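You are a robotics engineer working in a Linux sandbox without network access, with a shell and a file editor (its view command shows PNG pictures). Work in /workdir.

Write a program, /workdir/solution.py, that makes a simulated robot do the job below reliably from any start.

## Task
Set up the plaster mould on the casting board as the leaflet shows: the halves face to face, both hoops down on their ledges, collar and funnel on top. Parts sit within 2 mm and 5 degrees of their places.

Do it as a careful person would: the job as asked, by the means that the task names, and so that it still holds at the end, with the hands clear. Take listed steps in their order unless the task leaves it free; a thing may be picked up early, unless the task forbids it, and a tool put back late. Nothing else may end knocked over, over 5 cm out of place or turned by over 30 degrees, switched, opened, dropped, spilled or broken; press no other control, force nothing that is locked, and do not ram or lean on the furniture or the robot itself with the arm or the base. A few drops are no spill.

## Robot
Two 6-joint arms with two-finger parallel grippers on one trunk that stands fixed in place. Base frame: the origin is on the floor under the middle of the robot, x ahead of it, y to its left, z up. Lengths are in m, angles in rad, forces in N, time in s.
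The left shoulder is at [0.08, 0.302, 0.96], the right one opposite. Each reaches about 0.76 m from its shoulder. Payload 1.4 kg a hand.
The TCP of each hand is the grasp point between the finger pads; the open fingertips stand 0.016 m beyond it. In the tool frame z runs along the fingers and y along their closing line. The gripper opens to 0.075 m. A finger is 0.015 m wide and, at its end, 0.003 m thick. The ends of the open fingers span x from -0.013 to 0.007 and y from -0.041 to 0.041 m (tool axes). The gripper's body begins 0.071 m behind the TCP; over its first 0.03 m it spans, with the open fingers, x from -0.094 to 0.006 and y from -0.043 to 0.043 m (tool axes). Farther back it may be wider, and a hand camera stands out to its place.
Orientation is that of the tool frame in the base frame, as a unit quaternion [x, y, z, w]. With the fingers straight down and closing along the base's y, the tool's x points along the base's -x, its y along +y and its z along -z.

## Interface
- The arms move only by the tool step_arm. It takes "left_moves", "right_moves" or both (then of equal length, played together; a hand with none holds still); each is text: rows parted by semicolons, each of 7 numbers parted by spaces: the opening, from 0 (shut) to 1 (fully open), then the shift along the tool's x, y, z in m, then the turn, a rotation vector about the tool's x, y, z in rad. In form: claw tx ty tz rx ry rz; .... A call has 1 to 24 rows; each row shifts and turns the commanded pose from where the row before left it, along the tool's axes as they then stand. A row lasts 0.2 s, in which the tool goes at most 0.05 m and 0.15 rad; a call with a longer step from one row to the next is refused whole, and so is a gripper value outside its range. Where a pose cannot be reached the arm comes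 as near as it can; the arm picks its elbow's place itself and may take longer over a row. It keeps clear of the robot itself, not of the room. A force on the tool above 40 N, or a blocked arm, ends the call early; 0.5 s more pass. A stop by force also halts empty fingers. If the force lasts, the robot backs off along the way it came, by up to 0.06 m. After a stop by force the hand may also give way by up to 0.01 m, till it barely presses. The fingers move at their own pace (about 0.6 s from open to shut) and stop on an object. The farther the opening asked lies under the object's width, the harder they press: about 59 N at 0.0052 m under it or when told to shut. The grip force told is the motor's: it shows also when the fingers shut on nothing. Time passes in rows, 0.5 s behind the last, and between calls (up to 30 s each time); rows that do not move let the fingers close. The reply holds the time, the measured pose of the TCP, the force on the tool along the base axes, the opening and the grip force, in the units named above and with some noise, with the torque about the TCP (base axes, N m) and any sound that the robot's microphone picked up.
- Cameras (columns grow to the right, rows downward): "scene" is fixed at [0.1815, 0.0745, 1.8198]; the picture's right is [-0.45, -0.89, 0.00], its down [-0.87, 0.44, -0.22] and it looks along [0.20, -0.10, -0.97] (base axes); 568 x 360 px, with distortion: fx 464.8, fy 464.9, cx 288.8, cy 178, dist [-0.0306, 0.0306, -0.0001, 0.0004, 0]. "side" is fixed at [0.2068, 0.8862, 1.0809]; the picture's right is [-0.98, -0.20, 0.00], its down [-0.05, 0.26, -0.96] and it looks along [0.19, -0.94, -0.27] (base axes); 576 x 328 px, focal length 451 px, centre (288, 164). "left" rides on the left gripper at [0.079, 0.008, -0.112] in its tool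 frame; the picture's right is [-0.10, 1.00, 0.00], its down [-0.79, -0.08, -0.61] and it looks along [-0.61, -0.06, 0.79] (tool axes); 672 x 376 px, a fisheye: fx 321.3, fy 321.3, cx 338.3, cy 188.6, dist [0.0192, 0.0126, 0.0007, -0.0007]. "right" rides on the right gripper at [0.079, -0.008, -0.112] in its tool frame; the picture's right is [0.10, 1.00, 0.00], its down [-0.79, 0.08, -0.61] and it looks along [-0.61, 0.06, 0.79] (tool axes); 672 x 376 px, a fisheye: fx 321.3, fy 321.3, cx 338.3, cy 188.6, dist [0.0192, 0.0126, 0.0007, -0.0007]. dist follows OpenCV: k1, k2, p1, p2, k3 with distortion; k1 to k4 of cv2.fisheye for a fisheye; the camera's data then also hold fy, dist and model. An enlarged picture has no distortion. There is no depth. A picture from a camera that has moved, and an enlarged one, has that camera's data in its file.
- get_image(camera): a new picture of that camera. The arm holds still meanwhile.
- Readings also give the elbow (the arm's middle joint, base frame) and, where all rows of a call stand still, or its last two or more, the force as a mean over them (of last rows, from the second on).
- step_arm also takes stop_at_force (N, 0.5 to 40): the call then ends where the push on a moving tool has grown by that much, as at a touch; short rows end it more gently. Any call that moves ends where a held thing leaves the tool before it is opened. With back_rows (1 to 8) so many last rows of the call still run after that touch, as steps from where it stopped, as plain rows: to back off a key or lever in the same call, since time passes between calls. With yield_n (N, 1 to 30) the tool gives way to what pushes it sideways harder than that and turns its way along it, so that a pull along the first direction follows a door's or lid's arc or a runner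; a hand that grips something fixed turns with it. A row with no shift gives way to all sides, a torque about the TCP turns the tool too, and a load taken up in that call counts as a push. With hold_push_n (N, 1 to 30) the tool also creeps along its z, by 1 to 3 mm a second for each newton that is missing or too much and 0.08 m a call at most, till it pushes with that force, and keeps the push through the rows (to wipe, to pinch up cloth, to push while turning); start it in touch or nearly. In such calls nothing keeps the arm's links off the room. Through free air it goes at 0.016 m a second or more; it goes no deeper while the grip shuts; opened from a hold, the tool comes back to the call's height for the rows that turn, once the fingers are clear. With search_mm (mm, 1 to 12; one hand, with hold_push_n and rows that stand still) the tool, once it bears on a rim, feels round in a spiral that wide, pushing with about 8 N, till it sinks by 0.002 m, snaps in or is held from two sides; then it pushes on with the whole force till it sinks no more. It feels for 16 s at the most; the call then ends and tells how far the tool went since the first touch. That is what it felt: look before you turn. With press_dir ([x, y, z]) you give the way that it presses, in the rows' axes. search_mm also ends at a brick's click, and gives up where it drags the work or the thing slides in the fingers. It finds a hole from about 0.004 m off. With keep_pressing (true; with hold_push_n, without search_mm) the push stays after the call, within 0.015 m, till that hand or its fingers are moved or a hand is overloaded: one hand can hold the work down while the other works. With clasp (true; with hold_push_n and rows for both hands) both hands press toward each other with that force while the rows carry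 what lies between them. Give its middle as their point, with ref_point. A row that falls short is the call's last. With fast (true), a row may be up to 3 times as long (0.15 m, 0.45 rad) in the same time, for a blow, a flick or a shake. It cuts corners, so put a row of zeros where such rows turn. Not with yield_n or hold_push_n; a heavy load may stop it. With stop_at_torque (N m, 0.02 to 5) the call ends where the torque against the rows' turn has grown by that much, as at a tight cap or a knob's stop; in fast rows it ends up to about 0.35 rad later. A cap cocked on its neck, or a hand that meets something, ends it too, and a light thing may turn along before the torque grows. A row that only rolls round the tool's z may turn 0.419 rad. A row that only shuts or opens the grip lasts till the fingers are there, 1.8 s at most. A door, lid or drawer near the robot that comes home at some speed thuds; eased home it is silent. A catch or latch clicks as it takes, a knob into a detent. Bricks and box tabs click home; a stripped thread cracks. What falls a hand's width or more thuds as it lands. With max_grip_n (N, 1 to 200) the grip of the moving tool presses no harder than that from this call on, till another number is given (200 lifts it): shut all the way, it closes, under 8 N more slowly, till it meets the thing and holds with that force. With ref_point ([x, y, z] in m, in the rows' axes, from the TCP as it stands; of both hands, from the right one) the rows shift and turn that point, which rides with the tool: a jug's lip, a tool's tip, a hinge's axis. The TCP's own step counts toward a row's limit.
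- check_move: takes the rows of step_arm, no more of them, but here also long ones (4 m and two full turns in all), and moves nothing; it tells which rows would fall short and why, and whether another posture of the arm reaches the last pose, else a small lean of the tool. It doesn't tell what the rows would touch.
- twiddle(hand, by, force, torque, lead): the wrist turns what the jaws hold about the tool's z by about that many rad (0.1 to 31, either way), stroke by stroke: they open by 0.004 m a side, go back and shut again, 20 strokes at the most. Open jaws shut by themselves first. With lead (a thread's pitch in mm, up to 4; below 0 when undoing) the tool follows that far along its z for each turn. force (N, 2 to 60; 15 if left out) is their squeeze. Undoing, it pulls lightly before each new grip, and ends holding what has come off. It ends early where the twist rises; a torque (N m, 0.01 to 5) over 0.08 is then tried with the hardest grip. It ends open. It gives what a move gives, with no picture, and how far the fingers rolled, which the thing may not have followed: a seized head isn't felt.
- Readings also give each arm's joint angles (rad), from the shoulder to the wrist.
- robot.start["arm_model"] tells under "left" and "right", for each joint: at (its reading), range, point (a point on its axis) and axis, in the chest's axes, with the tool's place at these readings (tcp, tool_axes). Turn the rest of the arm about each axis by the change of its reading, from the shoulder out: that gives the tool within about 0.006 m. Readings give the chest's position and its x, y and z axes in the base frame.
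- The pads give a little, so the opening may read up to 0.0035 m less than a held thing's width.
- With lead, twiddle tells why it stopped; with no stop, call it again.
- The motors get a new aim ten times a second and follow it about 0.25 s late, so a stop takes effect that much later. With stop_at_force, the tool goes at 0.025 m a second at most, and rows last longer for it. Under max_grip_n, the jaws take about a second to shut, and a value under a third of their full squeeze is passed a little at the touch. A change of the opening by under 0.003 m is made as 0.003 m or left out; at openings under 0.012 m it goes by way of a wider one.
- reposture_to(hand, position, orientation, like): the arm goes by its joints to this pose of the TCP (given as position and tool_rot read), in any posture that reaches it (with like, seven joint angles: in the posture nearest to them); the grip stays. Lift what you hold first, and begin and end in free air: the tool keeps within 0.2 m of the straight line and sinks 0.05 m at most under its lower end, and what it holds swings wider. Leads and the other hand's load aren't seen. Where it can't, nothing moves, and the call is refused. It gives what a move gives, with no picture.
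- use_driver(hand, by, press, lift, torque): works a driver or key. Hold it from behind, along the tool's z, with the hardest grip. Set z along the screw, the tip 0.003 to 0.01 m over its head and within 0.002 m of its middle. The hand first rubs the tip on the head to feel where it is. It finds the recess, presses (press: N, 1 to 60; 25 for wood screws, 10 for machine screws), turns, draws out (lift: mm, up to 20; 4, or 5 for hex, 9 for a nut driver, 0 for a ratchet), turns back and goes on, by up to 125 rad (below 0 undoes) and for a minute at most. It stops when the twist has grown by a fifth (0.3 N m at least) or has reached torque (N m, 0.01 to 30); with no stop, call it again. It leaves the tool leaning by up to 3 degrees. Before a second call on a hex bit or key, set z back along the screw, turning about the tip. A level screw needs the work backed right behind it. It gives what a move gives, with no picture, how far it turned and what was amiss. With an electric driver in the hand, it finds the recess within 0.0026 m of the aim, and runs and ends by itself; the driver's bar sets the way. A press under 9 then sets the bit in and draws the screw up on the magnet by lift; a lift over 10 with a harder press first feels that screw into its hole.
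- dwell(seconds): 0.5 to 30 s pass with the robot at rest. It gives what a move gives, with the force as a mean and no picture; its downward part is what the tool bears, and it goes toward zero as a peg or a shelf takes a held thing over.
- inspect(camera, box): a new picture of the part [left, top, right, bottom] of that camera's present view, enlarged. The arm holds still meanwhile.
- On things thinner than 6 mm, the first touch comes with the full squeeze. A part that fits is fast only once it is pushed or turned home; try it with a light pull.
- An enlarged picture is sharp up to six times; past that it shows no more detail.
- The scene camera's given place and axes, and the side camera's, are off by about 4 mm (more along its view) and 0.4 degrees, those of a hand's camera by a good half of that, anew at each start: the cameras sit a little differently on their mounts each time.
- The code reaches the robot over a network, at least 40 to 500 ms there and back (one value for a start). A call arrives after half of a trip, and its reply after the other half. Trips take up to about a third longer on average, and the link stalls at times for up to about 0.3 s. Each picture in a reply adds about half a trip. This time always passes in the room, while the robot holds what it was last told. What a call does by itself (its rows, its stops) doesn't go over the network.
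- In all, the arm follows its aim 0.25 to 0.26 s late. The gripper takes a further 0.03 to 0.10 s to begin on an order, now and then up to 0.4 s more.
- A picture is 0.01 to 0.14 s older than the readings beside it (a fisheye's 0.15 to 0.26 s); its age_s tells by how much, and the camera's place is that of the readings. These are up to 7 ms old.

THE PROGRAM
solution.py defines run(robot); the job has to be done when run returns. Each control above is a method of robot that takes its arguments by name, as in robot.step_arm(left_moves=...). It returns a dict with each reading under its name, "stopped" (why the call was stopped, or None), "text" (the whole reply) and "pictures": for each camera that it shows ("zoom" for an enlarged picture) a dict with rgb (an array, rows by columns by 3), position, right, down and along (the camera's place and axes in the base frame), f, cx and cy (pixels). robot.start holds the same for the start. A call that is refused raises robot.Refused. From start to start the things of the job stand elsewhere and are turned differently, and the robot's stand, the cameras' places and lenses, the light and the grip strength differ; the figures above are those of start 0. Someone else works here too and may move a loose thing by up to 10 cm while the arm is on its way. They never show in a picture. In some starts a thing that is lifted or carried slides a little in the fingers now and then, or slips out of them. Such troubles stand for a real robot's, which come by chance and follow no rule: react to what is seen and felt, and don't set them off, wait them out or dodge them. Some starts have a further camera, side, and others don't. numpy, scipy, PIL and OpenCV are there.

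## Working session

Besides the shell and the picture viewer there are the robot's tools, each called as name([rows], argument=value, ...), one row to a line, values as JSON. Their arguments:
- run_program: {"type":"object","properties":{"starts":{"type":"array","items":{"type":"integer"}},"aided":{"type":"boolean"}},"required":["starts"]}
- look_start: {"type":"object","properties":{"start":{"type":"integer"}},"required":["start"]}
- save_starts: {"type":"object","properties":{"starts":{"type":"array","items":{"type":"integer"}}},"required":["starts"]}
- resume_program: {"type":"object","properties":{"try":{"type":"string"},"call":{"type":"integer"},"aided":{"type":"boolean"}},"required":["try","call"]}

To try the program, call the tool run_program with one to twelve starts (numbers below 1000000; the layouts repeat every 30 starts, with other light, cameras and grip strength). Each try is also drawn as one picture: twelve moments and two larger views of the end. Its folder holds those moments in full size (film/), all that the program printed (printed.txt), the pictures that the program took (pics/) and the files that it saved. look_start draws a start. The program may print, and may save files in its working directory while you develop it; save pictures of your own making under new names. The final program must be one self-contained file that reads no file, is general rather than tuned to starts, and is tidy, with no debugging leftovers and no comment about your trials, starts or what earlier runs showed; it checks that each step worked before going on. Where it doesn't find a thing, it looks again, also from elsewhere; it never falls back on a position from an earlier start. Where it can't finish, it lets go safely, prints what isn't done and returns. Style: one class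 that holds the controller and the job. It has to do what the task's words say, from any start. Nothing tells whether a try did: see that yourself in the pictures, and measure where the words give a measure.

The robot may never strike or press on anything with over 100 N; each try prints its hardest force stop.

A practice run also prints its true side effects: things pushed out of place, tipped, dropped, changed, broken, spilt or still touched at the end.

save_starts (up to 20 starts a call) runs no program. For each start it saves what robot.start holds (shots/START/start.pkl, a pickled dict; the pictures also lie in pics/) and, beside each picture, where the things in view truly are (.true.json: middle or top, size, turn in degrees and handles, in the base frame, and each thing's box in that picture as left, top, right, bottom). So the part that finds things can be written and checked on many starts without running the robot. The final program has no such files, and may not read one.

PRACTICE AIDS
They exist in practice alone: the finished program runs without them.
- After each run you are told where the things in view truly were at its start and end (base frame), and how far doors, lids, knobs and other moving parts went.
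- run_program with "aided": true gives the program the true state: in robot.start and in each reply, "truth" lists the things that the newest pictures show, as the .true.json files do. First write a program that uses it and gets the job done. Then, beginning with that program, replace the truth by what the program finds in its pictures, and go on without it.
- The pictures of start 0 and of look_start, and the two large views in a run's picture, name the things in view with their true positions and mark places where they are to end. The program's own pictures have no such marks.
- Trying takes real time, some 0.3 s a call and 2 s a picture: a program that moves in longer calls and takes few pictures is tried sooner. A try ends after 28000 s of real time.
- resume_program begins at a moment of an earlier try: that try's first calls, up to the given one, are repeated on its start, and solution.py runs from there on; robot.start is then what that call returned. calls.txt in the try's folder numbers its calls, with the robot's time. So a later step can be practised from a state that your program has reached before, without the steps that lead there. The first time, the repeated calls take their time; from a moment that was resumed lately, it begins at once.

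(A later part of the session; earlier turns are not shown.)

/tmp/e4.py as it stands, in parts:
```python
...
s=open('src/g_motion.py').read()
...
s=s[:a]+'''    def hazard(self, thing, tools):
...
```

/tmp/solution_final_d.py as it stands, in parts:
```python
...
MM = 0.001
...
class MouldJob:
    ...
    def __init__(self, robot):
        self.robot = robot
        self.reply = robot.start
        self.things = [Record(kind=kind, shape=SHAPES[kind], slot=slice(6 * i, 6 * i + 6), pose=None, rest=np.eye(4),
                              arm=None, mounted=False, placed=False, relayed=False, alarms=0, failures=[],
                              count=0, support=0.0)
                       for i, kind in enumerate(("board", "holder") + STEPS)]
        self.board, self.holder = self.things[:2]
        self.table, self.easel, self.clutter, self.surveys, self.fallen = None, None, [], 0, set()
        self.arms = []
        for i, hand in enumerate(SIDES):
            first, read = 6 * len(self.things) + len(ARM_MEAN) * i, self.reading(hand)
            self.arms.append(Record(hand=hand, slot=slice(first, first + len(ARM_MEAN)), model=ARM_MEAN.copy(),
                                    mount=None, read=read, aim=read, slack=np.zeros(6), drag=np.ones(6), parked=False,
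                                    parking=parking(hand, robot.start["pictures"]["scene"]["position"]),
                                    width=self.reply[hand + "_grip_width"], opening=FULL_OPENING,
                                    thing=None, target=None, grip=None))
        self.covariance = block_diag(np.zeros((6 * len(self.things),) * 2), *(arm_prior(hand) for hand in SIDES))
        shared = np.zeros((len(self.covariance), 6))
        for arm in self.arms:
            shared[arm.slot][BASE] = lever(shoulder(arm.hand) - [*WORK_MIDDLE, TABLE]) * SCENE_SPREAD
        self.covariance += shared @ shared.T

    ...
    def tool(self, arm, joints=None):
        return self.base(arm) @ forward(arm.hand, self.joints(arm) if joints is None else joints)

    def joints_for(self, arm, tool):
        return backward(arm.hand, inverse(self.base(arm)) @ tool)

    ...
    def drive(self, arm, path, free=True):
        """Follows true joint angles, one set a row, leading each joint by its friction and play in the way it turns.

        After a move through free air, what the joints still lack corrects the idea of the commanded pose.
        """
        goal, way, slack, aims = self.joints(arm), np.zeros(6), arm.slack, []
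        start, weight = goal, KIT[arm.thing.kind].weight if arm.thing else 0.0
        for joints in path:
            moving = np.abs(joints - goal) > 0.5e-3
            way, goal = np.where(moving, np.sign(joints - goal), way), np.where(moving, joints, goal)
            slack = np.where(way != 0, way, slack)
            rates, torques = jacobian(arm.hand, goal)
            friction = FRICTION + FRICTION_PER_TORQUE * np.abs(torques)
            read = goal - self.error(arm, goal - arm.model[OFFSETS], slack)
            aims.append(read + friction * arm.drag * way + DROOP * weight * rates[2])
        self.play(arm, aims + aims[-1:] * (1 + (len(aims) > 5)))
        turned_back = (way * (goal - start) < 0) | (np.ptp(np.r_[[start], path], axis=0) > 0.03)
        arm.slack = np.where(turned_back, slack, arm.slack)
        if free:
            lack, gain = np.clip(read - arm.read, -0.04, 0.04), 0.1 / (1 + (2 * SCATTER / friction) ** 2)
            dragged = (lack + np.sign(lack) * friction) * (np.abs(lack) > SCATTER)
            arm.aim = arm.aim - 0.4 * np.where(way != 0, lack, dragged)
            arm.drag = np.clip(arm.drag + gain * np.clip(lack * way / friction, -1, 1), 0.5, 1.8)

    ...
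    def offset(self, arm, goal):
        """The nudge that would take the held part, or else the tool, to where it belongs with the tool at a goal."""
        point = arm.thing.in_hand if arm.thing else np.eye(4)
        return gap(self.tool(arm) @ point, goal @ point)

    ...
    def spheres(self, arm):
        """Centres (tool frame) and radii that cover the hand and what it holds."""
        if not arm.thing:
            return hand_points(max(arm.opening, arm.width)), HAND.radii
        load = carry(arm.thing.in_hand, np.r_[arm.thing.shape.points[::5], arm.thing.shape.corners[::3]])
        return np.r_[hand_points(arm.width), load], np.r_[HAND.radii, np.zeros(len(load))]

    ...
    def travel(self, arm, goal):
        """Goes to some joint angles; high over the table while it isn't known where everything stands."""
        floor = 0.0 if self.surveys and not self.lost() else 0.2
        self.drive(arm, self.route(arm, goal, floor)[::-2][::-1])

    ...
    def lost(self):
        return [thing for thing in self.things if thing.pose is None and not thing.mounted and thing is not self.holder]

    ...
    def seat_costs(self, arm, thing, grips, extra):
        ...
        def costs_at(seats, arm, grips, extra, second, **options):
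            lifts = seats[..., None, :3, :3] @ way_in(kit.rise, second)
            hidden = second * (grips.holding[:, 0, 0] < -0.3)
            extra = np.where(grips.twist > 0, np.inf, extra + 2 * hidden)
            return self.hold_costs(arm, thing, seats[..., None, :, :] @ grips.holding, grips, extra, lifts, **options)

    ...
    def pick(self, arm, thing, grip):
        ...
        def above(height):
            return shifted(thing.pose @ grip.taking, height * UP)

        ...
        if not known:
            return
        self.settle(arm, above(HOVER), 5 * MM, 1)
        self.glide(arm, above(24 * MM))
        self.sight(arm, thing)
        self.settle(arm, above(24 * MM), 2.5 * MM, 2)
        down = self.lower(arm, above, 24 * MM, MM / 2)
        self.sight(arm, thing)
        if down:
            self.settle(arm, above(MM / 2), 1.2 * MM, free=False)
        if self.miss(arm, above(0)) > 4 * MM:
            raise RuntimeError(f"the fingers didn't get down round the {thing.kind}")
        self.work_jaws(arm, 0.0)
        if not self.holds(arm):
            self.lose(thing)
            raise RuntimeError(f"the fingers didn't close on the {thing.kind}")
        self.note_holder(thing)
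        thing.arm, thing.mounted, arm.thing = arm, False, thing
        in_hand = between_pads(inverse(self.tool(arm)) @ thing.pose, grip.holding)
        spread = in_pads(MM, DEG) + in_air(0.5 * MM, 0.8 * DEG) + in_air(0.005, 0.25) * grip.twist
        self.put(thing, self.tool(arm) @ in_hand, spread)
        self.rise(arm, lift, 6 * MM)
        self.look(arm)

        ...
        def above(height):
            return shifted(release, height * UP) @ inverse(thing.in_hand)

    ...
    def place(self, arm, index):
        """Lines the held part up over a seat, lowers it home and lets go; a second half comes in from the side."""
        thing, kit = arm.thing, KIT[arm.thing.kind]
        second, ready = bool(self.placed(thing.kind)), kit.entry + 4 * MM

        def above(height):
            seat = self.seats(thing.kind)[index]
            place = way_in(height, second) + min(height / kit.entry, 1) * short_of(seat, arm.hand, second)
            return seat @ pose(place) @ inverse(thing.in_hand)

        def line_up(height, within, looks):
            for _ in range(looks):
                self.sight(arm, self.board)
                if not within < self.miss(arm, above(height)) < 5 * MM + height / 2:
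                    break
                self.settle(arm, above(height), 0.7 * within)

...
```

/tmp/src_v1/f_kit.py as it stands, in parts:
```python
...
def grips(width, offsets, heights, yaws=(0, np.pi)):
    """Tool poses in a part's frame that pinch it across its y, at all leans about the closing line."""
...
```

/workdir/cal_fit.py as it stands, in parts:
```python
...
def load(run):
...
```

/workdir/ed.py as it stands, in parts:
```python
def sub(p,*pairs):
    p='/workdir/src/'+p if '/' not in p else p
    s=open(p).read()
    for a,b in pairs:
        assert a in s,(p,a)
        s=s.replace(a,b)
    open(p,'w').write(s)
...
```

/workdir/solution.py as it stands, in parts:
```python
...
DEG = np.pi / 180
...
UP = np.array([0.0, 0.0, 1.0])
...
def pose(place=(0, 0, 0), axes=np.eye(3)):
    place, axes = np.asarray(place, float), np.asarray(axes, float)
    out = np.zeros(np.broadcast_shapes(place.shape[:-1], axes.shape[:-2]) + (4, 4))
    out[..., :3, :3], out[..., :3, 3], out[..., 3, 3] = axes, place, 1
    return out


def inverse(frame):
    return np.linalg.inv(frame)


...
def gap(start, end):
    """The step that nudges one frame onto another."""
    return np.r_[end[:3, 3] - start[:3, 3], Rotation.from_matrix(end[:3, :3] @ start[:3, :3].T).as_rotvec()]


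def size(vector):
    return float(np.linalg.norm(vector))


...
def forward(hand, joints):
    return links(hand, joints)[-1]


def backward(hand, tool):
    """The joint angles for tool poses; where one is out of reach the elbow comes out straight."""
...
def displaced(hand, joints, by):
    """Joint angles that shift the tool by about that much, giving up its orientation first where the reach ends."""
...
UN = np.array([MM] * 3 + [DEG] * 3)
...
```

```bash
cd /workdir && cat > t_rise.py <<'E'
import json,numpy as np,pickle,glob,re
from solution import *
np.set_printoptions(precision=3,suppress=True,linewidth=200)
def cam(f):
    j=json.load(open(f));return pose(j['position'],np.array([j['right'],j['down'],j['along']]).T)
P='runs/070_start270/pics/'
S=pickle.load(open('shots/0/start.pkl','rb'))
T0=pose(S['right_position'],Rotation.from_quat(S['right_tool_rot']).as_matrix())
p=S['pictures']['right'];M=inverse(T0)@pose(p['position'],np.array([p['right'],p['down'],p['along']]).T)
Q=lambda n: backward('right',cam(P+f'{n}_zoom.json')@inverse(M))
for a,b,by in ((186,193,.06),(196,200,.054),(144,149,.032)):
    q=Q(a);n=int(by/.008)+1
    for _ in range(n): q=displaced('right',q,by/n*UP)
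    print(a,'goal',q,forward('right',q)[:3,3],'\n    got ',Q(b),forward('right',Q(b))[:3,3],Q(b)-q)
rows=[]
for d in sorted(glob.glob('runs/0[4-7]*')):
    try: L=pickle.load(open(d+'/lags.pkl','rb'));log=open(d+'/log.txt').read()
    except Exception: continue
    for m in re.finditer(r'\[ *([\d.]+)\] TROUBLE the (\w+) caught',log):
        t=float(m.group(1));nx=[l for l in L if l['t']>t+0.05]
        if not nx: continue
        l=nx[0];g=forward(l['hand'],l['path'][-1]);n=forward(l['hand'],l['now']);s=forward(l['hand'],l['start'])
        prev=[x for x in L if x['t']<=t+0.05][-1]
        print(d[5:],m.group(2),'dev',(gap(g,n)/UN).round(0),'plan',(gap(s,g)/UN).round(0),'dq',(l['now']-l['path'][-1]).round(3))
E
python3 t_rise.py | tail -60
```

```text
042_start142 blue dev [-1.  1. -6.  0.  0.  0.] plan [-0.  0. 60. -0. -0. -0.] dq [-0.     0.002  0.015 -0.008  0.     0.001]
042_start142 blue dev [ 0.  0.  7. -0. -0.  0.] plan [-0.  0. 60. -0. -1. -0.] dq [-0.     0.01  -0.046  0.033 -0.     0.   ]
047_start137 blue dev [ 1. -1.  2. -0. -0. -0.] plan [-0.  0. 60. -0. -0. -0.] dq [-0.    -0.005 -0.001 -0.004  0.    -0.001]
048_start138 red dev [ 1. -0.  3. -0.  0.  0.] plan [-0. -0. 60. -0. -1.  0.] dq [ 0.     0.026 -0.063  0.037 -0.     0.001]
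048_start138 red dev [ 1. -0. -8.  0.  0. -0.] plan [-0. -0. 60. -0. -1.  1.] dq [ 0.     0.015 -0.001 -0.003 -0.    -0.003]
048_start138 red dev [ 2.  1. -6.  0.  0.  0.] plan [-0. -0. 60. -0. -1.  0.] dq [-0.001  0.013 -0.005 -0.005  0.004  0.005]
048_start1607 funnel dev [ 1. -0. -0. -0. -0.  0.] plan [-0.  0. 11. -0. -0. -0.] dq [ 0.     0.002 -0.002 -0.001  0.001  0.001]
049_start147 half dev [ -5.  -4. -10.  -1.   2.   0.] plan [-0. -0. 60.  0. -0.  0.] dq [-0.     0.01   0.016  0.008  0.    -0.001]
049_start148 blue dev [-0.  0.  3. -0. -1. -0.] plan [-0.  0. 60. -0. -0.  0.] dq [-0.    -0.025  0.039 -0.026 -0.    -0.001]
049_start148 red dev [ 1. -0.  5. -0. -1. -0.] plan [-1.  0. 58. -1. -1.  1.] dq [-0.    -0.002 -0.014  0.008 -0.    -0.005]
049_start154 red dev [ 2. -1.  2. -0. -0. -0.] plan [-0.  0. 58. -0. -0. -0.] dq [-0.     0.009 -0.023  0.007 -0.    -0.001]
049_start155 foot dev [-1. -1.  3. -0. -0.  0.] plan [-0. -0. 60.  0. -0. -0.] dq [ 0.    -0.009  0.005  0.003  0.001 -0.001]
049_start155 red dev [-0.  0. -4. -0.  0.  0.] plan [-0. -0. 60.  0. -0. -0.] dq [ 0.     0.006  0.003 -0.003 -0.001  0.   ]
049_start156 blue dev [-0. -0.  5. -0. -0.  0.] plan [-0.  0. 60. -0. -0.  0.] dq [-0.    -0.001 -0.017  0.013 -0.001  0.001]
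050_start151 blue dev [ 1. -1. -2. -0. -0. -0.] plan [-0.  0. 60. -0. -0.  0.] dq [-0.     0.     0.006 -0.01  -0.001 -0.003]
052_start160 half dev [ 1.  1. -0.  0. -0.  0.] plan [-0. -0. 60.  0. -0. -0.] dq [ 0.    -0.003  0.007 -0.009 -0.001 -0.001]
052_start160 red dev [ 1.  1.  2.  0. -1. -0.] plan [-0. -0. 60.  0. -0. -0.] dq [-0.    -0.009  0.011 -0.014 -0.     0.   ]
052_start161 blue dev [ 1. -1.  0. -0. -0. -0.] plan [-0.  0. 60. -0. -0.  0.] dq [-0.     0.009 -0.017  0.008 -0.    -0.001]
052_start161 blue dev [ 1. -1.  1. -0. -0.  0.] plan [-0.  0. 60. -0. -0.  0.] dq [ 0.    -0.001 -0.001 -0.006  0.     0.   ]
052_start164 half dev [-4. -3. -8. -1.  1.  0.] plan [-0. -0. 60.  0. -0.  0.] dq [-0.     0.007  0.013  0.008 -0.002  0.   ]
052_start168 half dev [ -7.   1. -22.   1.   3.   0.] plan [-0. -0. 60. -0. -0.  0.] dq [ 0.     0.015  0.041 -0.005  0.005 -0.002]
052_start168 half dev [ -8.   3. -25.   1.   3.   0.] plan [-0. -0. 60. -0. -0.  0.] dq [ 0.     0.026  0.025  0.014  0.014 -0.004]
052_start168 blue dev [ -1.  -0. -15.   0.   2.  -0.] plan [-0. -0. 60. -0. -0.  0.] dq [ 0.     0.053 -0.049  0.029 -0.    -0.001]
052_start168 blue dev [ -3.   0. -17.   0.   2.  -0.] plan [-0. -0. 60. -0. -0.  0.] dq [-0.     0.012  0.037 -0.018 -0.    -0.001]
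052_start168 blue dev [ 2. -0. -9.  0.  0.  0.] plan [-0. -0. 60. -0. -0.  0.] dq [ 0.     0.033 -0.029  0.005  0.001  0.   ]
054_start172 half dev [ -4.   2. -13.   1.   2.   0.] plan [-0.  0. 60. -0. -0. -0.] dq [-0.     0.009  0.015  0.005  0.001 -0.   ]
054_start173 collar dev [-3. -3. -9. -1.  2.  0.] plan [-0. -0. 52.  0. -0. -0.] dq [-0.     0.019  0.004  0.011 -0.    -0.001]
054_start174 red dev [-2.  1. -2.  1.  1. -0.] plan [-0.  1. 59. -1. -1. -1.] dq [-0.     0.006 -0.005  0.012 -0.004 -0.006]
054_start176 half dev [-3.  1. -8.  1.  1.  0.] plan [-0.  0. 60. -0. -0. -0.] dq [ 0.     0.006  0.017 -0.002  0.002 -0.   ]
054_start178 half dev [-2. -2. -5. -0.  0. -0.] plan [-0. -0. 60.  0. -1. -0.] dq [-0.    -0.004  0.026 -0.013  0.004  0.003]
054_start178 red dev [-1.  1.  4. -0. -1.  0.] plan [-0.  0. 60. -1. -1.  0.] dq [-0.    -0.025  0.033 -0.017  0.001 -0.001]
055_start183 blue dev [-0.  1.  6. -0. -0.  0.] plan [-0.  0. 60. -0. -0. -0.] dq [-0.001  0.003 -0.028  0.024  0.002  0.003]
055_start185 foot dev [ 1.  0. -4.  0. -0.  0.] plan [-0. -0. 60.  0. -0. -0.] dq [ 0.    -0.001  0.023 -0.03  -0.    -0.   ]
055_start186 half dev [ -3.   2. -12.   1.   2.  -0.] plan [-0.  0. 60. -0. -0.  0.] dq [-0.     0.031 -0.013  0.023  0.001 -0.001]
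055_start186 blue dev [ 1. -1.  3. -0. -1.  0.] plan [-0.  0. 60. -0. -0.  0.] dq [ 0.    -0.004 -0.003 -0.004  0.001  0.001]
055_start186 red dev [ 2. -1.  1. -0. -0.  0.] plan [-0.  0. 60. -0. -0.  0.] dq [-0.     0.01  -0.021  0.006 -0.001  0.   ]
055_start186 funnel dev [ 2. -1.  1.  0.  0.  0.] plan [-0.  0. 10. -0. -0. -0.] dq [ 0.     0.012 -0.023  0.013  0.001  0.   ]
055_start190 foot dev [-4.  2. -5.  1.  2. -0.] plan [-0.  0. 60. -0. -0.  0.] dq [-0.     0.023 -0.023  0.033 -0.001 -0.002]
055_start190 blue dev [ 0.  0.  1.  0. -0.  0.] plan [-0. -0. 60.  0. -0. -0.] dq [ 0.    -0.004  0.003 -0.004 -0.    -0.   ]
055_start190 red dev [-0. -0.  2.  0. -0.  0.] plan [-0. -0. 59.  0. -0. -0.] dq [-0.    -0.007  0.006 -0.002 -0.    -0.   ]
055_start191 funnel dev [ 0.  0. -1. -0.  0. -0.] plan [-0. -0. 11.  0. -0.  0.] dq [ 0.     0.007 -0.007  0.003 -0.     0.   ]
062_start258 blue dev [ 2. -0. -6.  0.  0.  0.] plan [-0. -0. 60. -0. -0.  0.] dq [ 0.     0.017 -0.007 -0.007  0.001  0.003]
063_start228 half dev [-1.  0. -9.  0.  1. -0.] plan [-0. -0. 60. -0. -0.  0.] dq [-0.     0.011  0.013 -0.008 -0.    -0.001]
063_start228 half dev [ -6.   1. -20.   1.   3.  -0.] plan [-0. -0. 60. -0. -0.  0.] dq [ 0.     0.025  0.014  0.01   0.003 -0.002]
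063_start228 red dev [ 0. -0. -2.  0.  0.  0.] plan [-0. -0. 59. -0. -1.  1.] dq [ 0.     0.016 -0.023  0.014  0.001  0.002]
063_start228 red dev [-2. -0. -3. -0. -0. -0.] plan [-0. -0. 60. -0. -1.  1.] dq [ 0.    -0.03   0.069 -0.04  -0.001 -0.   ]
064_start228 half dev [-3.  1. -8.  0.  1. -0.] plan [-0. -0. 60. -0. -0.  0.] dq [-0.     0.011  0.004  0.008 -0.001 -0.003]
065_start232 foot dev [ -7.   3. -12.   1.   2.  -0.] plan [-0.  0. 60. -0. -0. -0.] dq [-0.     0.002  0.024  0.01   0.    -0.   ]
065_start232 foot dev [-6.  1. -8.  0.  2. -0.] plan [-0.  0. 60. -0. -1. -0.] dq [-0.     0.006  0.003  0.025 -0.012  0.003]
065_start232 foot dev [ -6.   2. -12.   1.   2.  -0.] plan [-0.  0. 60. -0. -1. -0.] dq [ 0.     0.027 -0.028  0.043 -0.003 -0.001]
065_start232 half dev [-4.  2. -7.  1.  1. -0.] plan [-0.  0. 60. -0. -0. -0.] dq [-0.001  0.003  0.011  0.011 -0.001 -0.001]
065_start232 half dev [ -3.   2. -11.   1.   1.   0.] plan [-0.  0. 60. -0. -0. -0.] dq [-0.     0.013  0.001  0.014  0.001 -0.002]
065_start232 half dev [-1.  1.  2. -0. -0. -0.] plan [-0.  0. 60. -0. -0. -0.] dq [-0.    -0.01   0.014 -0.006  0.    -0.001]
065_start232 half dev [ -2.   1. -12.   0.   0.   0.] plan [-0.  0. 60. -0. -0. -0.] dq [-0.    -0.004  0.05  -0.039 -0.     0.   ]
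065_start232 red dev [-0.  0.  4. -0. -0. -0.] plan [-0.  0. 60. -0. -0. -0.] dq [-0.001 -0.011  0.009 -0.006 -0.    -0.001]
065_start232 collar dev [ 1. -0.  2. -0. -0.  0.] plan [-0.  0. 57. -0. -0. -0.] dq [-0.    -0.005  0.004 -0.008  0.    -0.   ]
065_start238 blue dev [ 1. -1.  3. -0. -0. -0.] plan [-0.  0. 60. -0. -0.  0.] dq [-0.    -0.001 -0.006 -0.001 -0.002 -0.   ]
065_start238 funnel dev [ 3.  1.  4.  0. -1.  0.] plan [-0. -0. 10.  0. -0. -0.] dq [-0.    -0.002 -0.007 -0.007 -0.    -0.   ]
065_start239 blue dev [-0.  1.  0. -0. -0. -0.] plan [-0.  0. 60. -0. -0. -0.] dq [-0.001 -0.005  0.007 -0.002  0.001 -0.002]
065_start244 foot dev [ 0.  0.  1.  0. -0.  0.] plan [-0. -0. 60.  0. -0.  0.] dq [ 0.    -0.003  0.004 -0.005 -0.001 -0.001]
```

```bash
cd /workdir && cat > t_rise2.py <<'E'
import json,numpy as np,pickle,glob,re,zlib,collections
from solution import *
np.set_printoptions(precision=2,suppress=True,linewidth=200)
R=collections.defaultdict(list);H=[]
for d in sorted(glob.glob('runs/0[4-7]*')):
    if int(d[5:8])<47: continue
    try: L=pickle.load(open(d+'/lags.pkl','rb'));log=open(d+'/log.txt').read()
    except Exception: continue
    # low line-ups: free drives after a non-free one while holding, then the rise
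    i=0
    while i<len(L)-1:
        if not L[i]['free'] and L[i]['held'] and L[i+1]['free']:
            j=i+1
            def up(l): return forward(l['hand'],l['path'][-1])[2,3]-forward(l['hand'],l['start'])[2,3]
            while j<len(L) and L[j]['held'] and up(L[j])<0.009: j+=1
            if j<len(L):
                l=L[j];dev=gap(forward(l['hand'],l['path'][-1]),forward(l['hand'],l['now']))/UN
                R[(L[i]['held'] in('half','foot','collar'),bool(l['held']),min(j-i-1,6)//2*2)].append((size(dev[:2]),dev[2],size(dev[3:])))
            i=j
        i+=1
    n=0
    for m in re.finditer(r' PLACE half \d\n(.*?)(SEATED half|TROUBLE [^\n]*)',log,re.S):
        looks=re.findall(r'look#(\d+)',m.group(1).split('released')[0])
        if not looks: continue
        try: s=pickle.loads(zlib.decompress(open(f'{d}/s{int(looks[-1]):03d}.pkz','rb').read()))
        except Exception: continue
        a=[a for a in s['arms'] if a.hand==s['arm']][0]
        if not a.thing: continue
        second=any(t.kind=='half' and t.placed for t in s['things']);h=inverse(a.thing.in_hand)
        H.append((second,h[0,0]<-0.3,np.arctan2(-h[2,0],-h[2,2])/DEG,'caught' in m.group(2),'home' in m.group(2),'SEATED' in m.group(2)))
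for k in sorted(R):
    v=np.array(R[k]);print('heavy,held,moves',k,len(v),'xy mean/p95/max',v[:,0].mean().round(1),np.percentile(v[:,0],95).round(1),v[:,0].max().round(1),'z mean/min',v[:,1].mean().round(1),v[:,1].min().round(1),'deg',v[:,2].mean().round(1))
H=np.array(H,float)
for sec,hid in((0,0),(0,1),(1,0),(1,1)):
    for lo,hi in((-90,0),(0,20),(20,40),(40,90)):
        k=(H[:,0]==sec)&(H[:,1]==hid)&(H[:,2]>=lo)&(H[:,2]<hi)
        if k.any(): print('second',sec,'hidden',hid,'lean',lo,hi,'n',k.sum(),'caught,not home,seated',H[k,3:].sum(0))
E
python3 t_rise2.py
```

```text
heavy,held,moves (False, False, 0) 178 xy mean/p95/max 0.8 2.0 5.2 z mean/min -0.5 -16.8 deg 0.3
heavy,held,moves (False, False, 2) 44 xy mean/p95/max 0.8 1.8 2.2 z mean/min -0.8 -11.5 deg 0.4
heavy,held,moves (False, False, 4) 11 xy mean/p95/max 1.0 2.1 2.1 z mean/min 0.3 -3.4 deg 0.2
heavy,held,moves (False, False, 6) 7 xy mean/p95/max 0.9 1.8 1.9 z mean/min -2.6 -9.0 deg 0.4
heavy,held,moves (False, True, 0) 33 xy mean/p95/max 1.3 2.6 3.4 z mean/min -0.8 -16.8 deg 0.5
heavy,held,moves (True, False, 0) 241 xy mean/p95/max 1.6 4.0 5.9 z mean/min 0.8 -8.0 deg 0.5
heavy,held,moves (True, False, 2) 81 xy mean/p95/max 1.5 3.6 4.4 z mean/min 0.4 -10.7 deg 0.5
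heavy,held,moves (True, False, 4) 12 xy mean/p95/max 2.4 4.5 4.5 z mean/min 0.3 -6.4 deg 0.7
heavy,held,moves (True, False, 6) 18 xy mean/p95/max 1.9 3.4 4.7 z mean/min -4.4 -15.9 deg 0.6
heavy,held,moves (True, True, 0) 7 xy mean/p95/max 1.2 2.2 2.6 z mean/min -1.3 -9.3 deg 0.5
heavy,held,moves (True, True, 6) 18 xy mean/p95/max 4.8 7.7 8.4 z mean/min -11.3 -24.9 deg 1.8
second 0 hidden 0 lean 0 20 n 17 caught,not home,seated [ 1.  0. 16.]
second 0 hidden 0 lean 20 40 n 8 caught,not home,seated [0. 0. 8.]
second 0 hidden 0 lean 40 90 n 7 caught,not home,seated [2. 0. 5.]
second 0 hidden 1 lean -90 0 n 1 caught,not home,seated [0. 0. 1.]
second 0 hidden 1 lean 0 20 n 11 caught,not home,seated [ 0.  0. 11.]
second 0 hidden 1 lean 20 40 n 30 caught,not home,seated [ 3.  0. 27.]
second 0 hidden 1 lean 40 90 n 7 caught,not home,seated [2. 1. 3.]
second 1 hidden 0 lean -90 0 n 3 caught,not home,seated [0. 0. 3.]
second 1 hidden 0 lean 0 20 n 25 caught,not home,seated [ 1.  0. 24.]
second 1 hidden 0 lean 20 40 n 14 caught,not home,seated [ 0.  0. 14.]
second 1 hidden 0 lean 40 90 n 8 caught,not home,seated [0. 0. 8.]
second 1 hidden 1 lean -90 0 n 1 caught,not home,seated [0. 0. 1.]
second 1 hidden 1 lean 0 20 n 1 caught,not home,seated [0. 0. 1.]
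second 1 hidden 1 lean 20 40 n 10 caught,not home,seated [1. 0. 9.]
second 1 hidden 1 lean 40 90 n 17 caught,not home,seated [ 6.  0. 11.]
```

```bash
cd /workdir && PYTHONPATH=. python3 - <<'E'
from ed import *
sub('g_motion.py',
("""                                    mount=None, read=read, aim=read, slack=np.zeros(6), drag=np.ones(6), parked=False,
""","""                                    mount=None, read=read, aim=read, trim=np.zeros(6), slack=np.zeros(6),
                                    drag=np.ones(6), parked=False,
"""),
("""            arm.aim = arm.aim - 0.4 * np.where(way != 0, lack, dragged)
""","""            trim = 0.4 * np.where(way != 0, lack, dragged)
            arm.aim, arm.trim = arm.aim - trim, arm.trim + trim
"""),
("""        floor = 0.0 if self.surveys and not self.lost() else 0.2
""","""        hang = -(self.spheres(arm)[0] @ self.tool(arm)[2, :3]).min()
        floor = 0.0 if self.surveys and not self.lost() else max(0.2, 0.16 + hang)
"""))
sub('i_plan.py',
("""            hidden = second * (grips.holding[:, 0, 0] < -0.3)
            extra = np.where(grips.twist > 0, np.inf, extra + 2 * hidden)
""","""            hidden = second * (grips.holding[:, 0, 0] < -0.3) * (2 + 8 * grips.holding[:, 0, 2] ** 4)
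            extra = np.where(grips.twist > 0, np.inf, extra + hidden)
"""))
sub('j_job.py',
("""        \"\"\"Lines the held part up over a seat, lowers it home and lets go; a second half comes in from the side.\"\"\"
""","""        \"\"\"Lines the held part up over a seat, lowers it home and lets go; a second half comes in from the side.

        What the joints lack while the part touches is no error of the arm, so it doesn't stay in the aim.
        \"\"\"
"""),
("""        if down:
            line_up(1.5 * MM, 0.8 * MM, 2)
        off = self.offset(arm, above(0))
        if size(off[:2]) > 2.5 * MM or off[2] < -4.5 * MM or size(off[3:5]) > 4 * DEG:
""","""        if down:
            trim = arm.trim
            line_up(1.5 * MM, 0.8 * MM, 2)
            arm.aim = arm.aim + arm.trim - trim
        off = self.offset(arm, above(0))
        if size(off[:2]) > 2.5 * MM or off[2] < -4.5 * MM or size(off[3:5]) > 4 * DEG:
            if second:
                self.drive(arm, [self.joints_for(arm, above(height)) for height in np.linspace(ready, kit.rise, 5)])
"""))
E
python3 build.py && cat t_plan.py | cut -c1-200 && cp /tmp/solution_final_d.py /tmp/sol_d.py
```

```text
2172 lines
import sys,pickle,time,numpy as np
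from solution import *
L=pickle.load(open('layouts.pkl','rb'))
KIND={'casting board':'board','plaster mould foot':'foot','plaster mould half':'half','blue mould hoop':'blue','red mould hoop':'red','plaster mould collar':'collar','yellow funnel':'funnel','funnel h
def undist(p):
    K=np.array([[p['f'],0,p['cx']-.5],[0,p['fy'],p['cy']-.5],[0,0,1]])
    q=dict(p);q.update(rgb=cv2.undistort(p['rgb'],K,np.array(p['dist'])));return q
def make(s):
    st=pickle.load(open(f'shots/{s}/start.pkl','rb'));job=MouldJob(Record(start=st))
    v=make_view(undist(st['pictures']['scene']));lab=paint_labels(v);job.table=find_table(v,lab);job.easel=find_easel(v,lab)
    for t in L[s]:
        if 'leaflet' in t['name']: job.easel=Record(shape=SHAPES['easel'],pose=pose([*t['centre'][:2],TABLE],turn(2,t['yaw']*DEG))@pose([0,-.0965,0]))
        if t['name'] in KIND:
            th=next(x for x in job.things if x.kind==KIND[t['name']] and x.pose is None);th.pose=pose([*t['centre'][:2],t['foot_top_z'][0]],turn(2,t['yaw']*DEG))
    for a in job.arms: a.read=a.aim=a.parking.copy()
    job.covariance*=0.02
    return job
def play(job,log=None):
    out=[]
    for kind in STEPS:
        while c:=job.plan_clearing():
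            out.append(f'CLEAR {c.thing.kind} {c.arm.hand[0]}{c.cost:.0f} {c.spot[:2,3].round(3).tolist()}');c.thing.pose=c.spot
            if len(out)>9: break
        for k in range(3):
            try: p=job.plan_pick(kind)
            except RuntimeError as e:
                th=next(x for x in job.things if x.kind==kind and not x.placed);g=KIT[kind].grips
                tk=[round(job.hold_costs(a,th,th.pose@g.taking,g,g.cost).min(),1) for a in job.arms];gv=[round(job.seat_costs(a,th,g,g.cost).min(),1) for a in job.arms]
                out.append(f'**{kind} FAIL take{list(map(float,tk))} give{list(map(float,gv))}**');p=Record(thing=th,spot=None);i=0;break
            odd='' if p.grip.cost<4 else 'w' if p.grip.width<.01 else 'x' if p.grip.width<.043 else 's%d'%(size(gap(p.grip.taking,p.grip.holding)[3:])/DEG+.5) if p.grip.cost>=8 else ''
            out.append(f"{kind[:3]}{'>' if p.spot is not None else ' '}{p.arm.hand[0].upper()}{p.cost:.0f}/{np.arcsin(-p.grip.holding[2,0])/DEG:.0f}{odd}")
            if p.spot is None: i=job.seat_costs(p.arm,p.thing,some(p.grip,None),0.)[:,0].argmin();break
            p.thing.pose=p.spot
        p.thing.pose=job.seats(kind)[i];p.thing.placed=p.thing.mounted=True
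    return ' '.join(out)
if __name__=='__main__':
  for s in map(int,sys.argv[1:]):
    job=make(s);t0=time.time()
    print(s,play(job),f'{time.time()-t0:.0f}s',flush=True)
```

```bash
cd /workdir && nproc && mkdir -p /tmp/oldp && cp /tmp/solution_final_d.py /tmp/oldp/solution.py && cp t_plan.py /tmp/oldp/ && export OMP_NUM_THREADS=1 OPENBLAS_NUM_THREADS=1 && (seq 0 29 | xargs -P 4 -n 2 python3 /tmp/oldp/t_plan.py | sort -n | sed 's/ [0-9]*s$//' > /tmp/plan_old.txt); (seq 0 29 | xargs -P 4 -n 2 python3 t_plan.py | sort -n | sed 's/ [0-9]*s$//' > /tmp/plan_new.txt); diff /tmp/plan_old.txt /tmp/plan_new.txt | grep '^[<>]' | sort -s -k2,2n | sed 's/ blu.*//' ; grep -c . /tmp/plan_new.txt; grep -o '>' /tmp/plan_old.txt | wc -l; grep -o '>' /tmp/plan_new.txt | wc -l; grep -c FAIL /tmp/plan_new.txt
```

```text
2
< 1 foo>L16/-12 foo L1/18 hal L4/18 hal>L23/54 hal L4/24
> 1 foo>L16/-12 foo L1/18 hal L4/18 hal>L23/54 hal L4/18
< 13 foo L3/-6 hal L15/36x hal>L34/54x hal L12/48
> 13 foo L3/-6 hal L16/36x hal>L33/54x hal L11/54
< 16 foo L1/18 hal R5/24 hal>R19/30 hal L4/24
> 16 foo L1/18 hal R5/24 hal>R20/30 hal L4/24
< 19 foo L1/6 hal R4/24 hal R7/48
> 19 foo L1/6 hal R4/24 hal R9/42
< 21 foo L2/18 hal L3/24 hal R11/54
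> 21 foo L2/18 hal L3/24 hal R14/54
< 22 foo>L24/12 foo L9/48 hal L11/42 hal>R29/36x hal L10/60
> 22 foo>L24/12 foo L9/48 hal L15/60 hal L4/42
< 26 foo L2/18 hal L5/24 hal>R25/24x hal L6/36
> 26 foo L2/18 hal L6/24 hal>R25/30x hal L5/30
< 29 foo L1/12 hal R2/18 hal L11/54
> 29 foo L1/12 hal R2/18 hal L14/54
30
29
28
0
```

run_program(starts=[291])

```text
start 291: the program ran to its end; ended at 552 s after 326 calls; force stops 0; side effects: none; picture: runs/072_start291/film.png
truly, at the start (base frame, m): casting board middle [0.494, 0.065, 0.763], turned -80.0 degrees; plaster mould foot middle [0.339, 0.32, 0.763], turned 70.0 degrees; plaster mould half middle [0.533, -0.172, 0.793], turned -38.0 degrees; plaster mould half middle [0.353, 0.056, 0.793], turned -125.0 degrees; blue mould hoop middle [0.494, 0.366, 0.757], turned 99.0 degrees; red mould hoop middle [0.528, 0.246, 0.757], turned -81.0 degrees; plaster mould collar middle [0.447, -0.083, 0.76], turned 78.0 degrees; yellow funnel middle [0.357, -0.088, 0.781], turned -110.0 degrees; funnel holder middle [0.357, -0.088, 0.76], turned -110.0 degrees
truly, at the end (base frame, m): casting board middle [0.494, 0.065, 0.763], turned -80.0 degrees; plaster mould foot middle [0.493, 0.066, 0.783], turned -80.0 degrees; plaster mould half middle [0.489, 0.089, 0.833], turned 100.0 degrees; plaster mould half middle [0.497, 0.042, 0.833], turned -80.0 degrees; blue mould hoop middle [0.493, 0.065, 0.815], turned 100.0 degrees; red mould hoop middle [0.493, 0.066, 0.849], turned -81.0 degrees; plaster mould collar middle [0.493, 0.065, 0.88], turned 100.0 degrees; yellow funnel middle [0.494, 0.066, 0.9], turned -88.0 degrees
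The mould is set up.
```

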